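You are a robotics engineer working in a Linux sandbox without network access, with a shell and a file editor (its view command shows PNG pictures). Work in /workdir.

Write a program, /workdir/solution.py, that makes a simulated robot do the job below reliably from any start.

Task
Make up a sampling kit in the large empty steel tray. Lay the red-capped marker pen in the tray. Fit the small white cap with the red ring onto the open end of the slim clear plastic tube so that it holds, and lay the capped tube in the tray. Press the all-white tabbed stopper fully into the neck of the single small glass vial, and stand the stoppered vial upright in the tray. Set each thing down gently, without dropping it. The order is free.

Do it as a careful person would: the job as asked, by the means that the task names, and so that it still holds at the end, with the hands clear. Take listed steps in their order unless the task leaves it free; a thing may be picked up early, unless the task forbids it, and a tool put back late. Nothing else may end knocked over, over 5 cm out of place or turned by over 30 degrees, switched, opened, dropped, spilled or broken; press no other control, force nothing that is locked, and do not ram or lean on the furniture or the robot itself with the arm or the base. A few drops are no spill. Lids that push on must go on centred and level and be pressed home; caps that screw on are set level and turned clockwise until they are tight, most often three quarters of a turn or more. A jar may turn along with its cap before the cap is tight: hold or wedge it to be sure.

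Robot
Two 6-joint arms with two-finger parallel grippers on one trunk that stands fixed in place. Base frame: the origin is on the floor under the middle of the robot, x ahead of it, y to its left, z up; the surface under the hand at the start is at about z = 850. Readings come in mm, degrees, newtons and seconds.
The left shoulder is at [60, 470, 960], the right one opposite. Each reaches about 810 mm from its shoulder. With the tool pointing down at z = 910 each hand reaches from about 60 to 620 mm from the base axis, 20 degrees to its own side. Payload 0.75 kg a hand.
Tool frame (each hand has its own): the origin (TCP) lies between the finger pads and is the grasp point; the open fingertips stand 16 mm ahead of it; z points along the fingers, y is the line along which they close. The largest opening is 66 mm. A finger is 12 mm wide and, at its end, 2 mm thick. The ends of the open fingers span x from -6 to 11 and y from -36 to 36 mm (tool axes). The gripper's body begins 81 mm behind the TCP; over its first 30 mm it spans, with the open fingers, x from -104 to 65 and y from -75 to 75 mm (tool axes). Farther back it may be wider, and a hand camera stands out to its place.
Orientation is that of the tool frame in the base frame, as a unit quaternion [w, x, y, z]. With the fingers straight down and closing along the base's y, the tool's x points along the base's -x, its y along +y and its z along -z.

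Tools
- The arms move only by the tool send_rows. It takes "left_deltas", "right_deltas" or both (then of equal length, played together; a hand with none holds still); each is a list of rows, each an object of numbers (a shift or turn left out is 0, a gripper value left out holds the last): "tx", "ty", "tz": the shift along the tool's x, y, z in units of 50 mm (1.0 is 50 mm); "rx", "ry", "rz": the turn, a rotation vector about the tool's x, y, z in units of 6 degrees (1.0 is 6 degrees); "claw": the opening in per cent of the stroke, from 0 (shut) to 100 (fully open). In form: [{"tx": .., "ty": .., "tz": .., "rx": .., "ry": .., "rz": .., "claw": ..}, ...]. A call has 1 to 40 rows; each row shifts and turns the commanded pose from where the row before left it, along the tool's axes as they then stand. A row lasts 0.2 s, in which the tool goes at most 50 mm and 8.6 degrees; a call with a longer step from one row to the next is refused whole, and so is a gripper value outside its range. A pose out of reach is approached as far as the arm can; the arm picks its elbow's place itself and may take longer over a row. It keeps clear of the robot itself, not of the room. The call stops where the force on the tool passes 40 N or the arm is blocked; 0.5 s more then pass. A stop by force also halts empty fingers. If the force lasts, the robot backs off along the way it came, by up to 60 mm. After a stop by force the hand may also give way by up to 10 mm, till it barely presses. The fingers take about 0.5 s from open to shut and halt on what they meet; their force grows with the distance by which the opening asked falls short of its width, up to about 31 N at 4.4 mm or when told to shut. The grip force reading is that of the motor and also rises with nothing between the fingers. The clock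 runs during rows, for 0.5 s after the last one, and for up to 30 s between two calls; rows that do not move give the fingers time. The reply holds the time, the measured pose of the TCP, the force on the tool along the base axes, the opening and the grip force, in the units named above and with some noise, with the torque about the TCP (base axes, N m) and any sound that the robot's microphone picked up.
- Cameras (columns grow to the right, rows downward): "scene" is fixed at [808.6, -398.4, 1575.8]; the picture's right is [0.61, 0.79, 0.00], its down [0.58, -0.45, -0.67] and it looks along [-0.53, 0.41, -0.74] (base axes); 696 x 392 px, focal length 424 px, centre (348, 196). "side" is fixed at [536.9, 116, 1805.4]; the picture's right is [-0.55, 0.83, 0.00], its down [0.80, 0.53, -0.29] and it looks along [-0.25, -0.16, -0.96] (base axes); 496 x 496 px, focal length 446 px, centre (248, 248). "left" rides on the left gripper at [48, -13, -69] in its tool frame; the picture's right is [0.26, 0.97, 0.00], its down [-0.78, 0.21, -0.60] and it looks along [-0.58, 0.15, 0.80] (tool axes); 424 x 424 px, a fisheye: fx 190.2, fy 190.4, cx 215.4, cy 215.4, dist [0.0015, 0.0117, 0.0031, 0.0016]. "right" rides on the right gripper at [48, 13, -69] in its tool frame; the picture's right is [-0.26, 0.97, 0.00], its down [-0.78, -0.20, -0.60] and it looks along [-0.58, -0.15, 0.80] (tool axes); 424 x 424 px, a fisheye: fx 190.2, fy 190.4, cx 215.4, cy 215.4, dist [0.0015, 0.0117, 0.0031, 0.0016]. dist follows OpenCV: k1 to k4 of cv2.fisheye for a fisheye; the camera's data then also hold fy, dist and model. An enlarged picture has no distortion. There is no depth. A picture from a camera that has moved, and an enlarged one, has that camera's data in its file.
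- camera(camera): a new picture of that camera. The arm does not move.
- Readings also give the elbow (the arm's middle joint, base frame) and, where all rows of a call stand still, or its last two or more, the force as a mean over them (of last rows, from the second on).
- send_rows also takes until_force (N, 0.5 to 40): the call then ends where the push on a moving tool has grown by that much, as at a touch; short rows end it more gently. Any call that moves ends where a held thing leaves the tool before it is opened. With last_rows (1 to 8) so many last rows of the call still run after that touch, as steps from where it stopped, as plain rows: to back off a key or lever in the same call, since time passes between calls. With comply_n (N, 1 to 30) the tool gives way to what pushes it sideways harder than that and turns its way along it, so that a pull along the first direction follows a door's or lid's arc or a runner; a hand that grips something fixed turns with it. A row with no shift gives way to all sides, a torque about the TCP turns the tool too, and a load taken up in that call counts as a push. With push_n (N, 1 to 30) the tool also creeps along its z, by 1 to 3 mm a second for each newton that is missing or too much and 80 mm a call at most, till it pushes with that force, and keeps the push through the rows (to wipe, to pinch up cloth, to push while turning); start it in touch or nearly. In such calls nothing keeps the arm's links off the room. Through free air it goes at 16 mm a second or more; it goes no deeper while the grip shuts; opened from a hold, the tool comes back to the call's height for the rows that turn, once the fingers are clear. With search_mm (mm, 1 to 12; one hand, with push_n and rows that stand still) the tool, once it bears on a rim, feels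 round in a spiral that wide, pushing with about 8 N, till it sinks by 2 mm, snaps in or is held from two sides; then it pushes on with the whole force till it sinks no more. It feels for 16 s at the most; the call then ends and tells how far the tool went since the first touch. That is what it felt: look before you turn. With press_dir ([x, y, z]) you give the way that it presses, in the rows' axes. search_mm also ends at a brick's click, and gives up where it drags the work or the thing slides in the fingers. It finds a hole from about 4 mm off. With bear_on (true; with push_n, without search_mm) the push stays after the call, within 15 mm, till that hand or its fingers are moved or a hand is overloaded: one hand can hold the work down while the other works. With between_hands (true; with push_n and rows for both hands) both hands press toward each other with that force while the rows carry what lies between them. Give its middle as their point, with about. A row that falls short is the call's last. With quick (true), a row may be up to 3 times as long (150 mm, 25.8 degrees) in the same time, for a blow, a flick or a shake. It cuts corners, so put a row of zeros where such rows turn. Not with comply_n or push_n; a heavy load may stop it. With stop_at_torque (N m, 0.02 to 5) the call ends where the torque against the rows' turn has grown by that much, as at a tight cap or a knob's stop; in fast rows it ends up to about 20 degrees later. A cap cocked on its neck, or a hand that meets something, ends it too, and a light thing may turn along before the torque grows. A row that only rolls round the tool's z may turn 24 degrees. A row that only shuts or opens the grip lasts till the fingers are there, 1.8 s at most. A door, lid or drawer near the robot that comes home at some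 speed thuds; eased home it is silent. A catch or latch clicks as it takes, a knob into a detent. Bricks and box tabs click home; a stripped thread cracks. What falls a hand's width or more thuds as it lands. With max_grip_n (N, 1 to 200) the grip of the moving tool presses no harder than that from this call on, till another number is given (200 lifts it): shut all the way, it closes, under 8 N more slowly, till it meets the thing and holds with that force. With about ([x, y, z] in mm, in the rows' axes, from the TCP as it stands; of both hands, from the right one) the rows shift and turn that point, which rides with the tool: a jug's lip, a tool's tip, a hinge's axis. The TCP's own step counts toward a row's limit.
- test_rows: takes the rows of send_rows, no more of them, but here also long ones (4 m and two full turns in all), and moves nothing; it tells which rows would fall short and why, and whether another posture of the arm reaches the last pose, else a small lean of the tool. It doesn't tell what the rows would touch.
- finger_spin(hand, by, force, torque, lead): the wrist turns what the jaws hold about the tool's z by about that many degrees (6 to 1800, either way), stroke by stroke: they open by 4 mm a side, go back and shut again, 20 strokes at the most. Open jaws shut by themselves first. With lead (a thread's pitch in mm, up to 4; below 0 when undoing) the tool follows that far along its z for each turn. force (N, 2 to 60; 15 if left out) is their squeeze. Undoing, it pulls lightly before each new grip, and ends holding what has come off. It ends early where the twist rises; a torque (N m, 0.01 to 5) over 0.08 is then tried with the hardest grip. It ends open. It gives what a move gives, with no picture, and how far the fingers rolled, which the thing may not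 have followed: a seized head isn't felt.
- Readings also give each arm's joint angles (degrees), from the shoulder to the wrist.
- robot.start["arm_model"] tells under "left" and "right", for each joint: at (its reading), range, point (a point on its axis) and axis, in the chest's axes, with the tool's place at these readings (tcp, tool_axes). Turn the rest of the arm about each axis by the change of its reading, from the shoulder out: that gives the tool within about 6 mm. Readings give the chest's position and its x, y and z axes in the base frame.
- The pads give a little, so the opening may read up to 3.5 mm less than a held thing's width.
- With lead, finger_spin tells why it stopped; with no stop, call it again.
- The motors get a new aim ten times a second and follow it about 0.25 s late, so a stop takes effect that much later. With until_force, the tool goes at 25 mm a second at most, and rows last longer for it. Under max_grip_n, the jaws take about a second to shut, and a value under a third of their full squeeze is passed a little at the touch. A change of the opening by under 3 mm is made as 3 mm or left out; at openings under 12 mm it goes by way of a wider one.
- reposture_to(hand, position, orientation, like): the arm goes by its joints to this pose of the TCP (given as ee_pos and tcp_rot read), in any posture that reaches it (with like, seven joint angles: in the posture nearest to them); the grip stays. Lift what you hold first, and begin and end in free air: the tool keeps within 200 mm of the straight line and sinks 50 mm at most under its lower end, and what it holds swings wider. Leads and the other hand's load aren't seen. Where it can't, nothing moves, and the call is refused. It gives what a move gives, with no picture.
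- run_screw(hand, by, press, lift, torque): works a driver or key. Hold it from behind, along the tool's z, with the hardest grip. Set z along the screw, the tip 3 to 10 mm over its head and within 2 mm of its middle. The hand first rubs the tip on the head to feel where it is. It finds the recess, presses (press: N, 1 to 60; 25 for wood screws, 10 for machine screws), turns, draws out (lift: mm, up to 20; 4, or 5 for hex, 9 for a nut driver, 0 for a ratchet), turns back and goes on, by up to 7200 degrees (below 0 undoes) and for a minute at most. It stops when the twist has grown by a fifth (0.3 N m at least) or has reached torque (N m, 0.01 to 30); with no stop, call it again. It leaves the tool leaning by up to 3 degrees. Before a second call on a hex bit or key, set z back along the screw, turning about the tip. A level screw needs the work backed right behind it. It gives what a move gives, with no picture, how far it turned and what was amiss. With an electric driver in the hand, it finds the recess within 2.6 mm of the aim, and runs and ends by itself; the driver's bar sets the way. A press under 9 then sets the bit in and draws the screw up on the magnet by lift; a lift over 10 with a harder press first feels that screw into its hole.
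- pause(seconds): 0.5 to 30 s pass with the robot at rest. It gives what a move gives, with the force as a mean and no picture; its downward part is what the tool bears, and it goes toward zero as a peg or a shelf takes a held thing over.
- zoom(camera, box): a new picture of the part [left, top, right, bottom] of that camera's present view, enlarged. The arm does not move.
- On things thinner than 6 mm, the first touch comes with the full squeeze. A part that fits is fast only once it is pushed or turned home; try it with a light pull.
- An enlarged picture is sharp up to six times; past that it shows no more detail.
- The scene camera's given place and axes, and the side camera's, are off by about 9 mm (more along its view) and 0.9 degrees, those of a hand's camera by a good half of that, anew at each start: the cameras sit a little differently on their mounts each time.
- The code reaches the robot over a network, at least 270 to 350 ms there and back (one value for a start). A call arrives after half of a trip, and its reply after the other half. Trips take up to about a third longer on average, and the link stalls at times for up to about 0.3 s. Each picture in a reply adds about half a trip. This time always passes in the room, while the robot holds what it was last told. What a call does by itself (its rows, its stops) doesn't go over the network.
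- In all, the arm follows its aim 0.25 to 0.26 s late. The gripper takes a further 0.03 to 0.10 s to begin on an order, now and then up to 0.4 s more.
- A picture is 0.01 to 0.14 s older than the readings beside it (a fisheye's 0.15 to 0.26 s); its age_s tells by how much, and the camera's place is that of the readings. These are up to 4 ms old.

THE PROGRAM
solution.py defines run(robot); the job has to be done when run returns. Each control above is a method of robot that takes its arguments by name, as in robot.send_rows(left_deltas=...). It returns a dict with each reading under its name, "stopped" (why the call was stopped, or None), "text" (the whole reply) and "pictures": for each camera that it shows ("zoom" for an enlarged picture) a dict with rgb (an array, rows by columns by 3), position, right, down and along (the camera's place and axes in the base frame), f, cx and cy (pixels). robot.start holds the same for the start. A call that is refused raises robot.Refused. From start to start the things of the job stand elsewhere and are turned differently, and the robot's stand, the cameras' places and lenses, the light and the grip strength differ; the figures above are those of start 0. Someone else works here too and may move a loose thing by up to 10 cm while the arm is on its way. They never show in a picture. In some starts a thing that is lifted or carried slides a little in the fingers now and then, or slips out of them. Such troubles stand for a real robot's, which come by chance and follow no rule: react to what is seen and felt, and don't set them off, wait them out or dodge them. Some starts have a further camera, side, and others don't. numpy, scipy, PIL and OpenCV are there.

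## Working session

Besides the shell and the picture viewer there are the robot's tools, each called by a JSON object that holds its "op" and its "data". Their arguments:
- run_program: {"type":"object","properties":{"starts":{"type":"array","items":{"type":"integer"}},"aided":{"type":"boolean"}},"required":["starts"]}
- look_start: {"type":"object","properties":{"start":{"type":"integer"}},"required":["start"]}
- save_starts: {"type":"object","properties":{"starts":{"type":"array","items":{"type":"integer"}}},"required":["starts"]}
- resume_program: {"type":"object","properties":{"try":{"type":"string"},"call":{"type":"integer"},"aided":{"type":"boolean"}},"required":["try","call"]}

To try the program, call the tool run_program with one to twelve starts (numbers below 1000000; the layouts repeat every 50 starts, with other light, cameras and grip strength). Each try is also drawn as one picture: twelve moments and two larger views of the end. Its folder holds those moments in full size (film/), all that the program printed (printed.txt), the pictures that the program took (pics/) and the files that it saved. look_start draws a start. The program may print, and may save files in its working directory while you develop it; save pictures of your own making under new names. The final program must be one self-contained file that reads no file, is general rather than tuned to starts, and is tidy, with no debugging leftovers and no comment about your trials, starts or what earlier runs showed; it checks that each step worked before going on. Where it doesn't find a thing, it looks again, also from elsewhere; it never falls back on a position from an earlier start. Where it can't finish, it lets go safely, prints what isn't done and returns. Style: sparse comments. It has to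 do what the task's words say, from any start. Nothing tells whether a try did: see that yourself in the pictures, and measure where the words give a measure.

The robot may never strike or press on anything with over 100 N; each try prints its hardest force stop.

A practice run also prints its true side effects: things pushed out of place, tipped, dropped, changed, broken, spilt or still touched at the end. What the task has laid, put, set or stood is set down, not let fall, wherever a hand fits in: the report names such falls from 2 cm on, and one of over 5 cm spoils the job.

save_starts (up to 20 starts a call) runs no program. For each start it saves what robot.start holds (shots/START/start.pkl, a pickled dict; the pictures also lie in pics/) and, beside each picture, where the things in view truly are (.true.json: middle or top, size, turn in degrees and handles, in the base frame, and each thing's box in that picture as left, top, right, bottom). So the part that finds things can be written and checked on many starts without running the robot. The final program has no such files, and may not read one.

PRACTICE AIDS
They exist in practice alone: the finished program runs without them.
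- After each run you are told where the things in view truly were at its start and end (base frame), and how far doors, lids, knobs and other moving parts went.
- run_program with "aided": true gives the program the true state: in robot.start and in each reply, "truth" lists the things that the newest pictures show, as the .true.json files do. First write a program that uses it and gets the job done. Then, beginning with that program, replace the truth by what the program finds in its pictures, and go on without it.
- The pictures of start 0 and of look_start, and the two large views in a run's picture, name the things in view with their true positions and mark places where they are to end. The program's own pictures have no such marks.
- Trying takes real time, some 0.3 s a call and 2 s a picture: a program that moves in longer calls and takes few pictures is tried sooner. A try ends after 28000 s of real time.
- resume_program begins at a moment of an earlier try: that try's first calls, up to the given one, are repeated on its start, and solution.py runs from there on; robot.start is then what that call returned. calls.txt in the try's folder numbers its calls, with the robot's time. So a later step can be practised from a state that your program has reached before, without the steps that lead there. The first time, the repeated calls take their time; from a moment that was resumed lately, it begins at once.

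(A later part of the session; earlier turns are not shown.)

View /workdir/v/a.png

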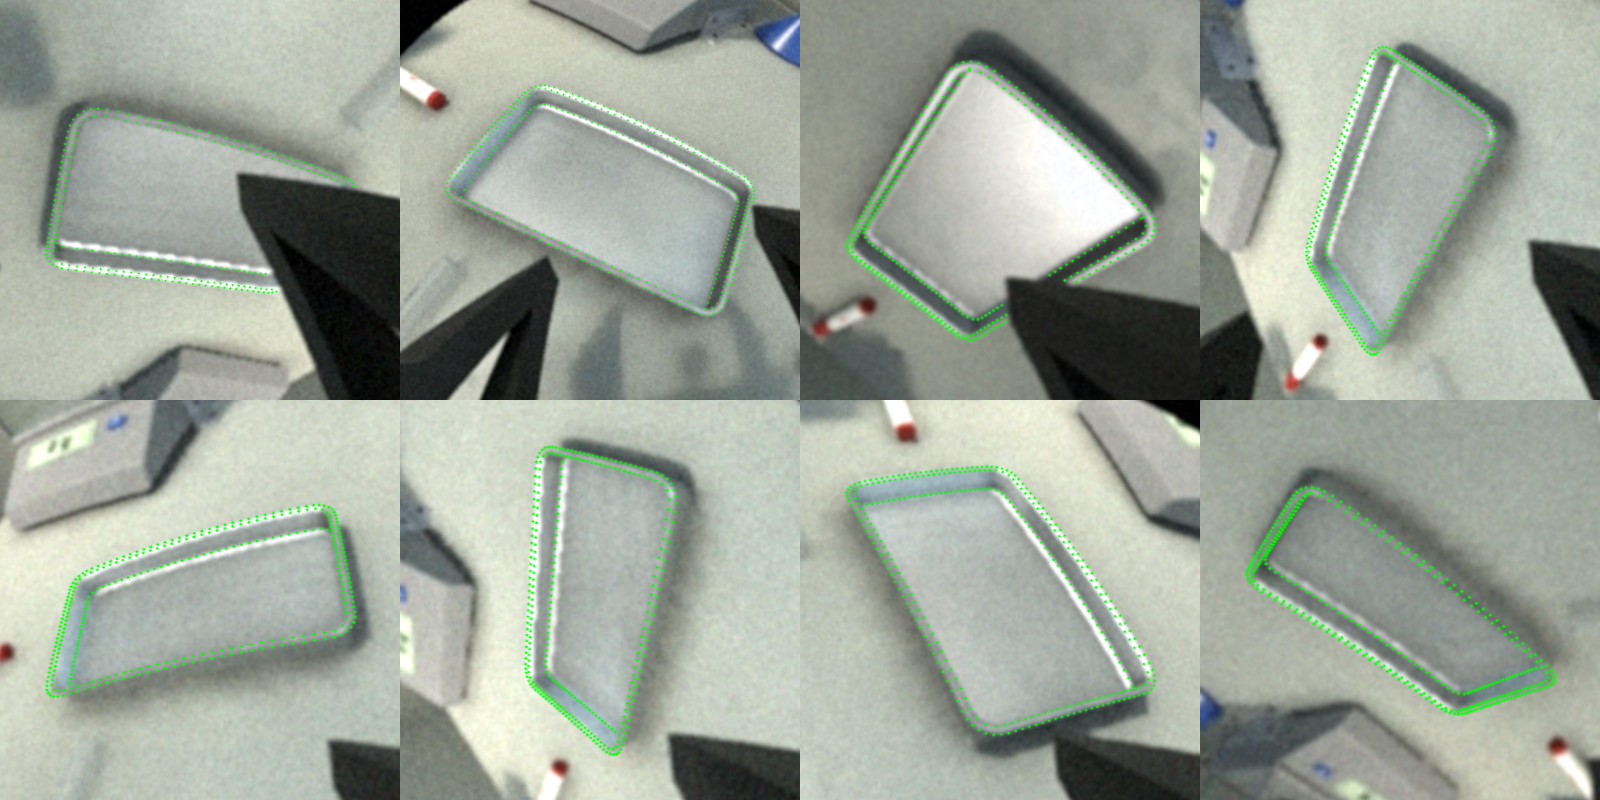

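```bash
cd /workdir; ls; wc -l src/*; cat src/50*
```

```text
exp
pics
runs
shots
solution.py
src
start0
tools
v
   72 src/10_geometry.py
  292 src/20_vision.py
  105 src/30_shapes.py
  233 src/40_arm.py
   99 src/50_calibration.py
  157 src/60_things.py
  283 src/70_handling.py
  215 src/80_job.py
 1456 total


# Calibration: the fingertips tell where a hand's camera sits, and looks at the tray tell the joints' errors.

CORNERS = np.array([(x, y, 20.5, 0) for x in (-100, 100) for y in (-60, 60)])


def learn_fingers(arm):
    view, shape = View(arm.view(arm.hand[:3, 3], 52).data, arm.mount), finger_outline(arm.width)
    guesses = pose(grid(range(-12, 13, 8), range(-12, 13, 8), range(-18, 19, 3)))
    score, place = best_fit(view, shape, [p for _, p in sweep(view, shape, guesses, 8, 0.7)[:6]],
                            [10] * 3 + [0.05] * 3, (10, 8, 6, 4, 3, 2))
    if score > 0.6:
        arm.mount = pose(-place[:3, 3]) @ arm.mount
    return score > 0.6


class Calibration:
    def __init__(self, arms, tray):
        self.arms, self.tray, self.seen = arms, tray, []
        self.doubt = np.concatenate([Arm.DOUBT, Arm.DOUBT, [20, 20, 2]])
        self.errors, self.spread = np.zeros(27), np.diag(self.doubt ** 2)
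        self.solve()

    def tray_at(self, errors):
        return shifted(self.tray @ pose(axes=yawed(errors[26])), [*errors[24:26], 0])

    def relative(self, arm, joints, errors):
        """The tray in the camera's frame."""
        own = errors[:24].reshape(2, 12)[self.arms.index(arm)]
        return inverse(arm.hand_at(joints, own) @ arm.mount) @ self.tray_at(errors)

    @staticmethod
    def offsets(relative, reference):
        """How far apart the corners show, in units of a sighting's scatter."""
        corners, others = placed(relative, CORNERS)[..., :3], placed(reference, CORNERS)[..., :3]
        distance = np.linalg.norm(others, axis=-1, keepdims=True)
        return ((unit(corners) - unit(others)) * distance / (0.6 + distance / 400)).reshape(-1, 12)

    def postures(self, arm, count=6000):
        """Joint angles from which the whole tray shows well."""
        place = RANDOM.uniform([220, -330, BENCH + 110], [560, 330, BENCH + 230], (count, 3))
        axes = turn(RANDOM.uniform(-50, 50, (count, 3)) * [1, 1, 0]) @ yawed(RANDOM.uniform(-180, 180, count)) @ DOWN
        hands = pose(place, axes)
        joints, balls = arm.joints_for(hands), placed(hands, hand_balls(STROKE))
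        sight = (hands @ arm.mount)[:, :3, 3] - self.tray[:3, 3]
        joints = joints[arm.chain.allows(joints, 8) & ((balls[..., 2] - balls[..., 3]).min(1) > BENCH + 100)
                        & ((balls[..., 0] + balls[..., 3]).max(1) < 590)
                        & (unit(sight)[:, 2] > 0.6) & (np.linalg.norm(sight, axis=1) < 400)]
        corners = placed(self.relative(arm, joints, self.errors), CORNERS * [1.1, 1.1, 1, 1])[..., :3]
        hidden = behind_fingers(apply(arm.mount, corners), arm.mount[:3, 3], STROKE)
        return joints[np.all((unit(corners)[..., 2] > 0.6) & (unit(corners)[..., 1] < 0.5) & ~hidden, 1)]

    def next_posture(self, arm):
        joints = self.postures(arm)
        relative = self.relative(arm, joints, self.errors)
        slopes = np.stack([10 * self.offsets(self.relative(arm, joints, self.errors + 0.1 * step), relative)
                           for step in np.eye(27)], -1)
        gain = np.linalg.slogdet(np.eye(12) + slopes @ self.spread @ np.swapaxes(slopes, 1, 2))[1]
        return joints[np.argmax(gain + RANDOM.uniform(0, 0.5, len(gain)))]

    def sight(self, arm, joints, picture, count):
        view = View(picture, np.eye(4), lambda p: behind_fingers(apply(arm.mount, p), arm.mount[:3, 3], STROKE))
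        guesses = [self.relative(arm, joints, errors)
                   for errors in RANDOM.multivariate_normal(self.errors, 2 * self.spread, count)]
        found = [place for _, place in sweep(view, TRAY, guesses, 40, 2, level=False)[:8]]
        score, place = best_fit(view, TRAY, found, [15] * 3 + [6] * 3, (5, 4, 3, 3, 2, 2, 1.5))
        return [(arm, joints, place)] if score > 0.5 else []

    def misses(self, errors):
        return np.vstack([self.offsets(self.relative(arm, joints, errors), place) for arm, joints, place in self.seen])

    def solve(self):
        def residuals(errors):
            off = self.misses(errors)
            return np.append(off / (1 + (off ** 2).sum(1, keepdims=True) / 30) ** 0.25, errors / self.doubt)

        if self.seen:
            result = least_squares(residuals, self.errors)
            self.errors, self.spread = result.x, inverse(result.jac.T @ result.jac)
        for arm, errors in zip(self.arms, self.errors[:24].reshape(2, 12)):
            arm.errors = errors

    def run(self):
        """Whether both arms' sightings agree on one tray."""
        pictures = []
        for arm in self.arms:
            for _ in range(10):
                if sum(entry[0] is arm for entry in self.seen) < 7:
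                    arm.travel(arm.hand_at(self.next_posture(arm)), 100)
                    picture = arm.view().data
                    pictures.append((arm, arm.joints, picture))
                    self.seen += self.sight(*pictures[-1], 200)
                    self.solve()
            arm.park()
        self.seen = [entry for taken in pictures for entry in self.sight(*taken, 10)]
        self.solve()
        agreed = [entry[0] for entry in self.seen] and np.linalg.norm(self.misses(self.errors), axis=1) < 5
        return all(sum(entry[0] is arm and good for entry, good in zip(self.seen, agreed)) >= 6 for arm in self.arms)
```

```bash
cd /workdir; cat src/10* src/20* src/30*
```

```text
import cv2
import numpy as np
from scipy.ndimage import maximum_filter1d
from scipy.optimize import least_squares
from scipy.spatial.transform import Rotation

BENCH = 850.0
FRONT, BACK = 290, 648  # The bench's edge lies before the one x, other gear stands behind the other.
UP = np.array([0.0, 0.0, 1.0])
DOWN = np.diag([-1.0, 1.0, -1.0])
RANDOM = np.random.default_rng(0)


# Geometry: poses are 4 x 4 matrices, in mm and degrees.

def unit(v):
    v = np.asarray(v, float)
    return v / (np.linalg.norm(v, axis=-1, keepdims=True) + 1e-12)


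def grid(*axes):
    return np.stack(np.meshgrid(*axes, indexing='ij'), -1).reshape(-1, len(axes))


def turn(vector):
    return Rotation.from_rotvec(np.asarray(vector, float), degrees=True).as_matrix()


def turn_of(matrix):
    return Rotation.from_matrix(matrix).as_rotvec(degrees=True)


def yawed(degrees):
    return turn(np.multiply.outer(degrees, UP))


def turn_between(a, b):
    return turn(unit(np.cross(a, b)) * angle(a, b))


def angle(a, b):
    return np.degrees(np.arccos(np.clip(unit(a) @ unit(b), -1, 1)))


def heading(v):
    return np.degrees(np.arctan2(v[1], v[0]))


def pose(place=(0, 0, 0), axes=np.eye(3)):
    matrix = np.zeros(np.broadcast_shapes(np.shape(place)[:-1], np.shape(axes)[:-2]) + (4, 4))
    matrix[..., :3, :3], matrix[..., :3, 3], matrix[..., 3, 3] = axes, place, 1
    return matrix


def inverse(matrix):
    return np.linalg.inv(matrix)


def apply(matrix, points):
    return np.asarray(points, float) @ matrix[:3, :3].T + matrix[:3, 3]


def along(distance):
    return pose(np.multiply.outer(distance, UP))


def shifted(matrix, shift):
    return pose(shift) @ matrix


def spun(matrix, rotation, about):
    return pose(about - rotation @ about, rotation) @ matrix


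# Seeing: outlines of known shapes are matched to the edges in a picture.

ANY, LIGHT, RED, MILKY = range(4)
BINS = 16
# From the logarithms of red, green and blue to lightness, redness and the bluish haze of clear plastic.
CUES = np.float32([[1 / 3, 1 / 3, 1 / 3], [0.5, -0.25, -0.25], [-0.3, -0.25, 0.69]])


def project(lens, place, points):
    x, y, z = np.moveaxis((np.asarray(points, float) - place[:3, 3]) @ place[:3, :3], -1, 0)
    if 'dist' in lens:
        off = np.hypot(x, y) + 1e-9
        theta = np.arctan2(off, z)
        gain = theta * np.polyval([*lens['dist'][::-1], 1], theta ** 2) / off
    else:
        gain = 1 / np.maximum(z, 1)
    return np.stack([lens['cx'] + lens['f'] * gain * x - 0.5, lens['cy'] + lens['f'] * gain * y - 0.5], -1)


def given_place(picture):
    u, _, v = np.linalg.svd(np.column_stack([picture[k] for k in ('right', 'down', 'along')]))
    return pose(picture['position'], u @ v)


class View:
    def __init__(self, picture, place=None, hides=None):
        self.data, self.hides = picture, hides
        self.place = given_place(picture) if place is None else place
        self.eye = self.place[:3, 3]
        self.size = np.array(picture['rgb'].shape[1::-1])
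        self.planes = np.log(cv2.GaussianBlur(picture['rgb'].astype(np.float32), (0, 0), 0.7) + 20) @ CUES.T
        smooth = cv2.GaussianBlur(self.planes, (0, 0), 0.8)
        self.dx, self.dy = (cv2.Sobel(smooth, -1, *order, scale=0.125) for order in ((1, 0), (0, 1)))
        light, _, milky = np.percentile(np.hypot(self.dx, self.dy), 30, axis=(0, 1))
        self.grain = np.float32([light, light, np.hypot(light, 0.0035), 0.7 * milky]).clip([0.0015] * 3 + [0.0004])
        self.maps = {}

    def project(self, points):
        return project(self.data, self.place, points)

    def ray(self, pixel):
        d = self.data
        x, y = (pixel[0] + 0.5 - d['cx']) / d['f'], (pixel[1] + 0.5 - d['cy']) / d['f']
        theta = off = np.hypot(x, y) + 1e-9
        if 'dist' not in d:
            return unit(self.place[:3, :3] @ [x, y, 1])
        for _ in range(4):
            theta = off / np.polyval([*d['dist'][::-1], 1], theta ** 2)
        return unit(self.place[:3, :3] @ [x, y, off / np.tan(theta)])

    def scale(self, point):
        """Pixels per mm at a point."""
        return self.data['f'] / np.linalg.norm(point - self.eye, axis=-1)

    def holds(self, pixels, margin=2):
        if 'dist' in self.data:
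            return np.linalg.norm(pixels - (self.size - 1) / 2, axis=-1) < self.size[1] / 2 - 3 - margin
        return np.all((pixels >= margin) & (pixels < self.size - 1 - margin), axis=-1)

    def sample(self, image, pixels):
        flat = pixels.reshape(-1, pixels.shape[-2], 2).astype(np.float32)
        values = cv2.remap(image, flat, None, cv2.INTER_LINEAR, borderMode=cv2.BORDER_REPLICATE)
        return values.reshape(pixels.shape[:-1] + image.shape[2:])

    def edge_maps(self, stride):
        """For each cue and direction, how much more edge lies at a place than round about it, up to 127."""
        if stride not in self.maps:
            power = self.dx ** 2 + self.dy ** 2
            floor = (5 * self.grain) ** 2
            maps = np.zeros((4, BINS, *(-(-self.size[::-1] // stride))), np.int8)
            spread = np.ones((2 * (stride // 2) + 1,) * 2, np.uint8)
            for k in range(BINS):
                a = 2 * np.pi * k / BINS
                across = np.float32(np.cos(a)) * self.dx + np.float32(np.sin(a)) * self.dy
                shares = [(across ** 2).sum(2) / (power.sum(2) + floor[ANY]),
                          *(across.clip(0) ** 2 / (power + floor[1:])).transpose(2, 0, 1)]
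                for cue, share in enumerate(shares):
                    pooled = cv2.dilate(share ** 3, spread)[::stride, ::stride]
                    maps[cue, k] = np.rint(127 * (cv2.GaussianBlur(pooled, (0, 0), 0.6) - cv2.blur(pooled, (17, 17))))
            self.maps[stride] = maps.reshape(4 * BINS, *maps.shape[2:])
        return self.maps[stride]


class Shape:
    """Edges of a body about its z axis: rings (r, z), walls (r0, z0, r1, z1) and wires (corners).

    Each may end in a cue: LIGHT, RED or MILKY, and the way in which that grows, as (outward, upward) or, for a
    wire, as a vector. Solids (r, z0, z1) hide what lies behind them.
    """

    def __init__(self, rings=(), walls=(), wires=(), solids=(), balls=(), step=1.5):
        self.rings, self.walls, self.wires, self.solids = rings, walls, wires, solids
        self.balls, self.step, self.from_afar, self.part, self.seat = np.array(balls, float), step, self, None, 0
        rows = []
        for r, z, *cue in rings:
            a = np.linspace(0, 2 * np.pi, max(8, int(2 * np.pi * r / step)), endpoint=False)
            out = np.column_stack([np.cos(a), np.sin(a), 0 * a])
            kind, dr, dz = cue or (ANY, 0, 0)
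            rows.append(np.column_stack([r * out + z * UP, np.cross(UP, out), dr * out + dz * UP, kind + 0 * a]))
        for corners, *cue in wires:
            rows += [self.line(a, b, *cue) for a, b in zip(corners, corners[1:])]
        self.rows = np.vstack(rows)
        low, high = self.rows[:, :3].min(0), self.rows[:, :3].max(0)
        self.middle, self.radius = (low + high) / 2, np.linalg.norm(high - low) / 2

    def with_part(self, part, seat):
        whole = Shape(self.rings + [(r, z + seat, *cue) for r, z, *cue in part.rings],
                      self.walls + [(r0, z0 + seat, r1, z1 + seat, *cue) for r0, z0, r1, z1, *cue in part.walls],
                      self.wires, self.solids + [(r, z0 + seat, z1 + seat) for r, z0, z1 in part.solids],
                      [*self.balls, *(part.balls + [0, 0, seat, 0])], self.step)
        whole.part, whole.seat = part, seat
        return whole

    def line(self, a, b, kind=ANY, toward=(0, 0, 0)):
        a, b = np.asarray(a, float), np.asarray(b, float)
        length = np.sqrt((b - a) @ (b - a))
        count = min(max(1, round(length / self.step)), 30)
        rows = np.empty((count, 10))
        rows[:, :3] = a + (np.arange(count)[:, None] + 0.5) / count * (b - a)
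        rows[:, 3:] = *(b - a) / length, *toward, kind
        return rows

    def edges(self, eye):
        """Rows of point, tangent, way of the cue and kind of the cue, for what shows from the eye."""
        rows = [self.rows]
        for r0, z0, r1, z1, *cue in self.walls:
            kind, dr = cue or (ANY, 0)
            cosine = (r0 + (r1 - r0) * (eye[2] - z0) / (z1 - z0)) / max(np.hypot(eye[0], eye[1]), 1e-6)
            for side in (-1, 1) if abs(cosine) < 0.9 else ():
                a = np.arctan2(eye[1], eye[0]) + side * np.arccos(cosine)
                out = np.array([np.cos(a), np.sin(a), 0])
                rows.append(self.line(r0 * out + z0 * UP, r1 * out + z1 * UP, kind, dr * out))
        rows = np.vstack(rows)
        return rows[~self.hides(rows[:, :3], eye)]

    def distance(self, points):
        (*_, low, radius), (*_, high, _) = self.balls[[0, -1]]
        return np.linalg.norm(points - points[..., 2:].clip(low, high) * UP, axis=-1) - radius

    def hides(self, points, eye, margin=-0.02):
        rays = eye - points
        rise = np.where(abs(rays[:, 2]) < 1e-6, 1e-6, rays[:, 2])
        nearest = -np.sum(points[:, :2] * rays[:, :2], 1) / (np.sum(rays[:, :2] ** 2, 1) + 1e-9)
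        hidden = np.zeros(len(points), bool)
        for r, z0, z1 in self.solids:
            a, b = np.sort([(z0 - margin - points[:, 2]) / rise, (z1 + margin - points[:, 2]) / rise], 0)
            s = np.clip(nearest, np.maximum(a, 0), b)
            hidden |= (b > 0) & (np.linalg.norm(points[:, :2] + s[:, None] * rays[:, :2], axis=1) < r + margin)
        return hidden


def outline(view, shape, place):
    """The shape's edge points that the view can show, with their pixels, normals in the picture and cues."""
    rows = shape.edges((view.eye - place[:3, 3]) @ place[:3, :3])
    if view.hides:
        rows = rows[~view.hides(apply(place, rows[:, :3]))]
    points = apply(place, [rows[:, :3], rows[:, :3] + 0.1 * rows[:, 3:6], rows[:, :3] + 0.1 * rows[:, 6:9]])
    pixels, ahead, toward = view.project(points)
    normals = unit(ahead - pixels)[:, ::-1] * [1, -1]
    normals[np.sum(normals * (toward - pixels), 1) < 0] *= -1
    return points[0], pixels, normals, rows[:, 9].astype(int)


def sweep(view, shape, guesses, cell, grain, level=True, taken=()):
    """Slides each guess over its own square, cell mm wide, past the balls taken. Gives (score, pose), best first."""
    found = []
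    middles = (np.asarray(guesses) @ [*shape.middle, 1])[:, :3]
    inside = view.holds(view.project(middles), -0.5 * cell * view.scale(middles.mean(0)))
    if not inside.any():
        return found
    scales = view.scale(middles[inside])
    stride = max(1, round(grain * np.median(scales)))
    half = int(np.ceil(0.7 * cell * scales.max() / stride))
    maps = np.pad(view.edge_maps(stride), ((0, 0), (2 * half, 2 * half), (2 * half, 2 * half)))
    free = np.ones(maps.shape[1:], np.int8)
    for *centre, radius in taken:
        pixel = np.round(view.project(centre) / stride + 2 * half).clip(-1e4, 1e4).astype(int)
        cv2.circle(free, pixel.tolist(), round((radius + 5) * view.scale(centre) / stride), 0, -1)
    maps *= free
    windows = np.lib.stride_tricks.sliding_window_view(maps, (2 * half + 1,) * 2, axis=(1, 2))
    for guess, middle in zip(np.asarray(guesses)[inside], middles[inside]):
        _, pixels, normals, cues = outline(view, shape, guess)
        u, v = np.round(pixels / stride).astype(int).T + half
        keep = (u >= 0) & (v >= 0) & (u < windows.shape[2]) & (v < windows.shape[1])
        if keep.sum() < 12:
            continue
        bins = np.round(np.arctan2(normals[:, 1], normals[:, 0]) * BINS / (2 * np.pi)).astype(int) % BINS
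        sides = np.linalg.svd(pixels[keep] - pixels[keep].mean(0), full_matrices=False)[0].T * keep.sum() ** 0.5
        total, *lopsided = np.tensordot(np.vstack([keep[keep], sides]).astype(np.float32),
                                        windows[(cues * BINS + bins)[keep], v[keep], u[keep]], 1)
        score = (total - 0.5 * np.hypot(*lopsided)) / (len(u) + 10) / 127
        row, column = np.unravel_index(score.argmax(), score.shape)
        ray = view.ray(view.project(middle) + stride * np.array([column - half, row - half]))
        if level:
            moved = shifted(guess, view.eye + ray * (middle[2] - view.eye[2]) / ray[2] - middle)
        else:
            moved = spun(guess, turn_between(middle - view.eye, ray), view.eye)
        found.append((float(score.max()), moved))
    return sorted(found, key=lambda item: -item[0])


def nearest_edges(view, pixels, normals, cues, reach):
    """How far along each normal the best edge lies, and how sure it is."""
    steps = np.arange(-reach - 1.25, reach + 1.26, 0.5)
    tangents = normals[:, ::-1] * [1, -1]
    spots = (pixels[:, None, None] + np.linspace(-2.5, 2.5, 5)[:, None, None] * tangents[:, None, None]
             + steps[:, None] * normals[:, None, None])
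    profile = view.sample(view.planes, spots).mean(1)
    rise = (profile[:, 3:] - profile[:, :-3]) / 1.5
    steps = (steps[3:] + steps[:-3]) / 2
    slope = np.choose(cues[:, None], [np.linalg.norm(rise, axis=2), *rise.transpose(2, 0, 1)]).clip(0)
    peak = (slope[:, 1:-1] >= slope[:, 2:]) & (slope[:, 1:-1] >= slope[:, :-2])
    sure = slope ** 2 / (slope ** 2 + (4 * view.grain[cues, None]) ** 2)
    merit = peak * (sure * slope ** 0.3)[:, 1:-1] / (1 + (steps[1:-1] / reach) ** 2)
    rows, best = np.arange(len(pixels)), merit.argmax(1) + 1
    low, mid, high = slope[rows, best - 1], slope[rows, best], slope[rows, best + 1]
    offset = steps[best] + 0.25 * np.clip((high - low) / (2 * mid - low - high + 1e-9), -1, 1)
    return offset, sure[rows, best] * (merit.max(1) > 0) * view.holds(pixels)


def support(view, shape, place):
    """The share of the outline that lies on edges. Part of it may be hidden, but no stretch of it may be missing."""
    points, pixels, normals, cues = outline(view, shape, place)
    if len(pixels) < 12:
        return 0.0
    offset, sure = nearest_edges(view, pixels, normals, cues, 2.5)
    found, seen = sure * np.exp(-(offset / 1.5) ** 2), view.holds(pixels)
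    stretch = np.round((points - apply(place, shape.middle)) @ place[:3, 2] / 48)
    shares = [found[part].mean() + 0.2 for k in (-1, 0, 1) if (part := seen & (stretch == k)).sum() > 15]
    return min([found.sum() / max(seen.sum(), len(pixels) / 2, len(shape.rows) / 3), *shares])


def astray(shape, place, start):
    return np.append(apply(place - start, shape.middle), turn_of(place[:3, :3] @ start[:3, :3].T))


def fit(view, shape, place, doubt, reaches=(6, 5, 4, 3, 2, 2)):
    """Refines a pose that may be off by doubt: along the three axes in mm, then about them in degrees."""
    stiffness, start = 1 / np.square(doubt), place
    for reach in reaches:
        points, pixels, normals, cues = outline(view, shape, place)
        if view.holds(pixels).sum() < 12:
            break
        offset, sure = nearest_edges(view, pixels, normals, cues, reach)
        middle = apply(place, shape.middle)
        moves = [points + 0.1 * axis for axis in np.eye(3)]
        moves += [points + np.radians(0.1) * np.cross(axis, points - middle) for axis in np.eye(3)]
        slopes = np.sum((view.project(moves) - pixels) * normals, 2).T / 0.1
        change, pull = np.zeros(6), stiffness * astray(shape, place, start)
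        for width in (reach, reach / 1.5, reach / 2, reach / 2):
            weight = 0.25 * sure / (1 + ((offset - slopes @ change) / width) ** 2) ** 2
            change = np.linalg.solve(slopes.T * weight @ slopes + np.diag(stiffness), slopes.T * weight @ offset - pull)
        place = shifted(spun(place, turn(change[3:]), middle), change[:3])
    return place


def best_fit(view, shape, places, doubt, reaches=(6, 5, 4, 3, 2, 2), expected=None):
    """Support and pose of the best of the fits from these poses. Those near an expected pose are favoured."""
    def merit(item):
        off = 0 if expected is None else astray(shape, item[1], expected) / doubt
        return item[0] - 0.04 * np.log1p(np.sum(np.square(off)))

    fits = [fit(view, shape, place, doubt, reaches) for place in places]
    return max(((support(view, shape, place), place) for place in fits), key=merit, default=(0, None))


def enlarged(robot, camera, lens, place, point, radius):
    size = np.array(lens['rgb'].shape[1::-1])
    half = np.clip(lens['f'] * np.arctan2(radius, np.linalg.norm(point - place[:3, 3])), size[1] / 12, size[1] / 2)
    middle = np.clip(project(lens, place, point), half, size - half)
    return robot.zoom(camera=camera, box=[round(v) for v in (*middle - half, *middle + half)])['pictures']['zoom']


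def mosaic(robot, camera, region):
    """One picture, enlarged three times, of all that a fixed camera shows of a region."""
    lens = robot.start['pictures'][camera]
    size = np.array(lens['rgb'].shape[1::-1])
    pixels = project(lens, given_place(lens), region)
    low = pixels.min(0).clip(0, size - size // 3).astype(int)
    high = (pixels.max(0) - size // 3).clip(low, size - size // 3).astype(int)
    whole = 3 * (high - low + size // 3)
    cx, cy = 3 * ([lens['cx'], lens['cy']] - low)
    total = np.zeros((*whole[::-1], 4), np.float32)
    fade = np.outer(*(np.minimum(np.arange(1, n + 1), np.arange(n, 0, -1)).clip(0, 30) for n in size[::-1]))
    for corner in grid(*map(np.linspace, low, high, np.ceil((high - low) / (size / 3 - 10)).astype(int) + 1)):
        tile = robot.zoom(camera=camera, box=[int(v) for v in (*corner, *corner + size // 3)])['pictures']['zoom']
        gain = 3 * lens['f'] / tile['f']
        warp = np.array([[gain, 0, cx - gain * tile['cx']], [0, gain, cy - gain * tile['cy']]])
        total += cv2.warpAffine(np.dstack([tile['rgb'] * fade[..., None], fade]).astype(np.float32), warp, whole.tolist())
    return {**lens, 'rgb': total[..., :3] / (total[..., 3:] + 1e-6), 'f': 3 * lens['f'], 'cx': cx, 'cy': cy}


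# The things of the job. The z axis of each is its long axis; standing things start at their foot.

def rim(length, width, radius, z, inward):
    """The sides of a rounded rectangle, lighter on the inside or on the outside."""
    corners = []
    for k, (sx, sy) in enumerate(((1, 1), (-1, 1), (-1, -1), (1, -1))):
        a = np.radians(90 * k + np.linspace(0, 90, 4))
        corners += [(sx * (length / 2 - radius) + radius * c, sy * (width / 2 - radius) + radius * s, z)
                    for c, s in zip(np.cos(a), np.sin(a))]
    return [([a, b], LIGHT, inward * unit(np.cross(UP, np.subtract(b, a))))
            for a, b in zip(corners, corners[1:] + corners[:1])]


def beads(radius, low, high):
    return [(0, 0, z, radius) for z in np.linspace(low, high, int((high - low) / 8) + 2)]


def clear_tube(cue):
    wings = [([(x, s * 9.5, -1), (x, s * 14.8, -1)], cue, (-x / 5.5, 0, 0)) for s in (-1, 1) for x in (-5.5, 5.5)]
    wings += [([(-5.5, s * 14.8, -1), (5.5, s * 14.8, -1)], cue, (0, -s, 0)) for s in (-1, 1)]
    return Shape(
        rings=[(10.5, 0, cue, -1, -1), (10.5, -2, cue, -1, 1), (8.6, -91.5, cue, -1, 0.5)], wires=wings,
        walls=[(8.85, -91, 8.85, -2, cue, -1), (2, -104, 2.2, -94, cue, -1)],
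        solids=[(10.5, -2, 0), (8.6, -91.5, -2), (2, -104, -91.5)], balls=beads(9, -95, -5))


def white_stopper(cue):
    return Shape(rings=[(6.25, 0.2), (9.72, 12.4), (9.62, 13.7, cue, -1, 0), (3.75, 13.7)], walls=[(6.3, 0.5, 7, 12.4)],
                 solids=[(6.25, 0, 12.4), (9.72, 12.4, 13.4), (9.62, 13.4, 13.7)], balls=beads(10, 10, 12), step=1)


class Dish(Shape):
    def distance(self, points):
        beyond = abs(points[..., :2]) - [88, 48]
        to_wall = np.linalg.norm(beyond.clip(0), axis=-1) + beyond.max(-1).clip(None, 0) - 13
        return np.hypot(to_wall, (points[..., 2] - 19).clip(0)) - 3

    def hides(self, points, eye, margin=0):
        at_rim = points + (eye - points) * (20.5 - points[:, 2:]) / (eye[2] - points[:, 2:])
        return (points[:, 2] < 10) & np.any(abs(at_rim[:, :2]) > [97, 57], 1)


TRAY = Dish(
    wires=rim(206, 126, 15, 20.5, 1) + rim(197, 117, 10.5, 20.5, -1) + rim(196, 116, 10, 2.5, 1),
    balls=[(x, y, z, 3) for x, y in Shape(wires=rim(202, 122, 13, 0, 1), step=7).rows[:, :2] for z in (10, 19)], step=4)
MARKER = Shape(
    rings=[(8.45, -67.2, RED, 0, 1), (8.45, -59.2, RED, 0, -1), (8.7, 20.3, RED, 0, 1), (6.5, 67.3, RED, 0, -1)],
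    walls=[(8.45, -67.2, 8.45, -59.2, RED, -1), (8.45, -59.2, 8.45, 18.5), (8.7, 20.3, 8.7, 62.5, RED, -1)],
    solids=[(8.45, -67.2, 20.3), (8.7, 20.3, 62.5), (6.5, 62.5, 67.3)], balls=beads(9, -60, 60), step=2.5)
TUBE = clear_tube(ANY)
TUBE.from_afar = clear_tube(MILKY)
MOUTH = Shape(rings=[(10.5, 0, MILKY, -1, 0), (8.85, -0.5, MILKY, 1, 0)], balls=beads(9, -9, -5), step=1)
CAP = Shape(
    rings=[(7.3, 0.2), (8.1, 6.3), (9, 14.8, RED, 0, 1), (8.41, 23.3, RED, 0, -1), (8.4, 27), (2, 28, LIGHT, 1, 0)],
    walls=[(7.3, 0.5, 7.3, 6.3), (8.1, 6.3, 8.1, 14.8), (9, 14.8, 9, 22.8, RED, -1), (8.4, 23.3, 8.4, 27)],
    solids=[(7.3, 0, 6.3), (8.1, 6.3, 14.8), (9, 14.8, 22.8), (8.4, 22.8, 27)], balls=beads(9, 9, 20), step=1)
STOPPER = white_stopper(ANY)
STOPPER.from_afar = white_stopper(LIGHT)
TAB = Shape(wires=[([(6.4, -3.7, 19.5), (10, -3.7, 19.5), (10, 3.7, 19.5), (6.4, 3.7, 19.5), (6.4, -3.7, 19.5)],),
                   ([(6.4, -3.7, 13.7), (6.4, 3.7, 13.7)],),
                   *(([(x, y, 13.7), (x, y, 19.5)],) for x in (6.4, 10) for y in (-3.7, 3.7))], step=0.5)
VIAL = Shape(
    rings=[(12, 1), (10, 41.5), (10, 44.3), (8.5, 44.8, LIGHT, 1, 0), (7.5, 44.8, LIGHT, -1, 0)],
    walls=[(12, 2, 12, 32)], solids=[(12, 1, 32), (10, 41.5, 44.3)], balls=beads(12, 12, 35), step=1)
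CAP_SEAT, STOPPER_SEAT, LIP = -7.0, 32.6, 45.0
CAPPED, STOPPERED = TUBE.with_part(CAP, CAP_SEAT), VIAL.with_part(STOPPER, STOPPER_SEAT)


def finger_outline(width):
    wires = []
    for s in (-1, 1):
        y = s * width / 2
        a, b, c, d, e = (10.3, y + s * 12.7, -26), (4.95, y + s * 1.57, 0), (4.95, y, 0), (-4.95, y, 0), \
            (-11.5, y + s * 1.72, -20)
        wires += [([a, b], LIGHT, (1, s, 0)), ([b, c], LIGHT, (0, 0, 1)), ([c, d], LIGHT, (0, -s, 0.3)),
                  ([d, e], LIGHT, (-1, -s, 0))]
    return Shape(wires=wires, step=1)


def hand_balls(width):
    fingers = [(x, s * (width / 2 + 1.6 + 0.43 * back), -back, 0.5) for s in (-1, 1)
               for back in (0, 7, 15, 25, 37, 50, 65, 80) for x in (5 + 0.2 * back, -5 - 0.33 * min(back, 45))]
    body = [(0, y, -115, 24) for y in (-52, -26, 0, 26, 52)]
    return np.array(fingers + body + [(42, 0, -95, 24), (-82, 0, -122, 28), (-45, 0, -130, 22), (0, 0, -155, 45),
                                      (0, 0, -215, 42)])


def behind_fingers(points, eye, width):
    """Whether a finger, taken as a wedge, lies between the eye and each point, all in the hand's frame."""
    hidden = np.zeros(points.shape[:-1], bool)
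    for s in (-1, 1):
        normals = np.array([(0, 0, 1), (0, -s, -0.086), (0, s, 0.43), (1, 0, 0.2), (-1, 0, 0.33)])
        limits = np.array([0, -width / 2, width / 2 + 1.6, 5, 5]) + 0.6
        room, rate = limits - normals @ eye, (points - eye) @ normals.T
        share = room / np.where(abs(rate) < 1e-9, 1e-9, rate)
        hidden |= np.where(rate < 0, share, 0).max(-1) < np.where(rate >= 0, share, 1).min(-1).clip(None, 1)
    return hidden


def placed(place, balls):
    """Balls (x, y, z, radius) as they lie for one pose or many."""
    centres = balls[:, :3] @ np.swapaxes(place[..., :3, :3], -1, -2) + place[..., None, :3, 3]
    return np.concatenate([centres, np.broadcast_to(balls[:, 3:], centres.shape[:-1] + (1,))], -1)
```

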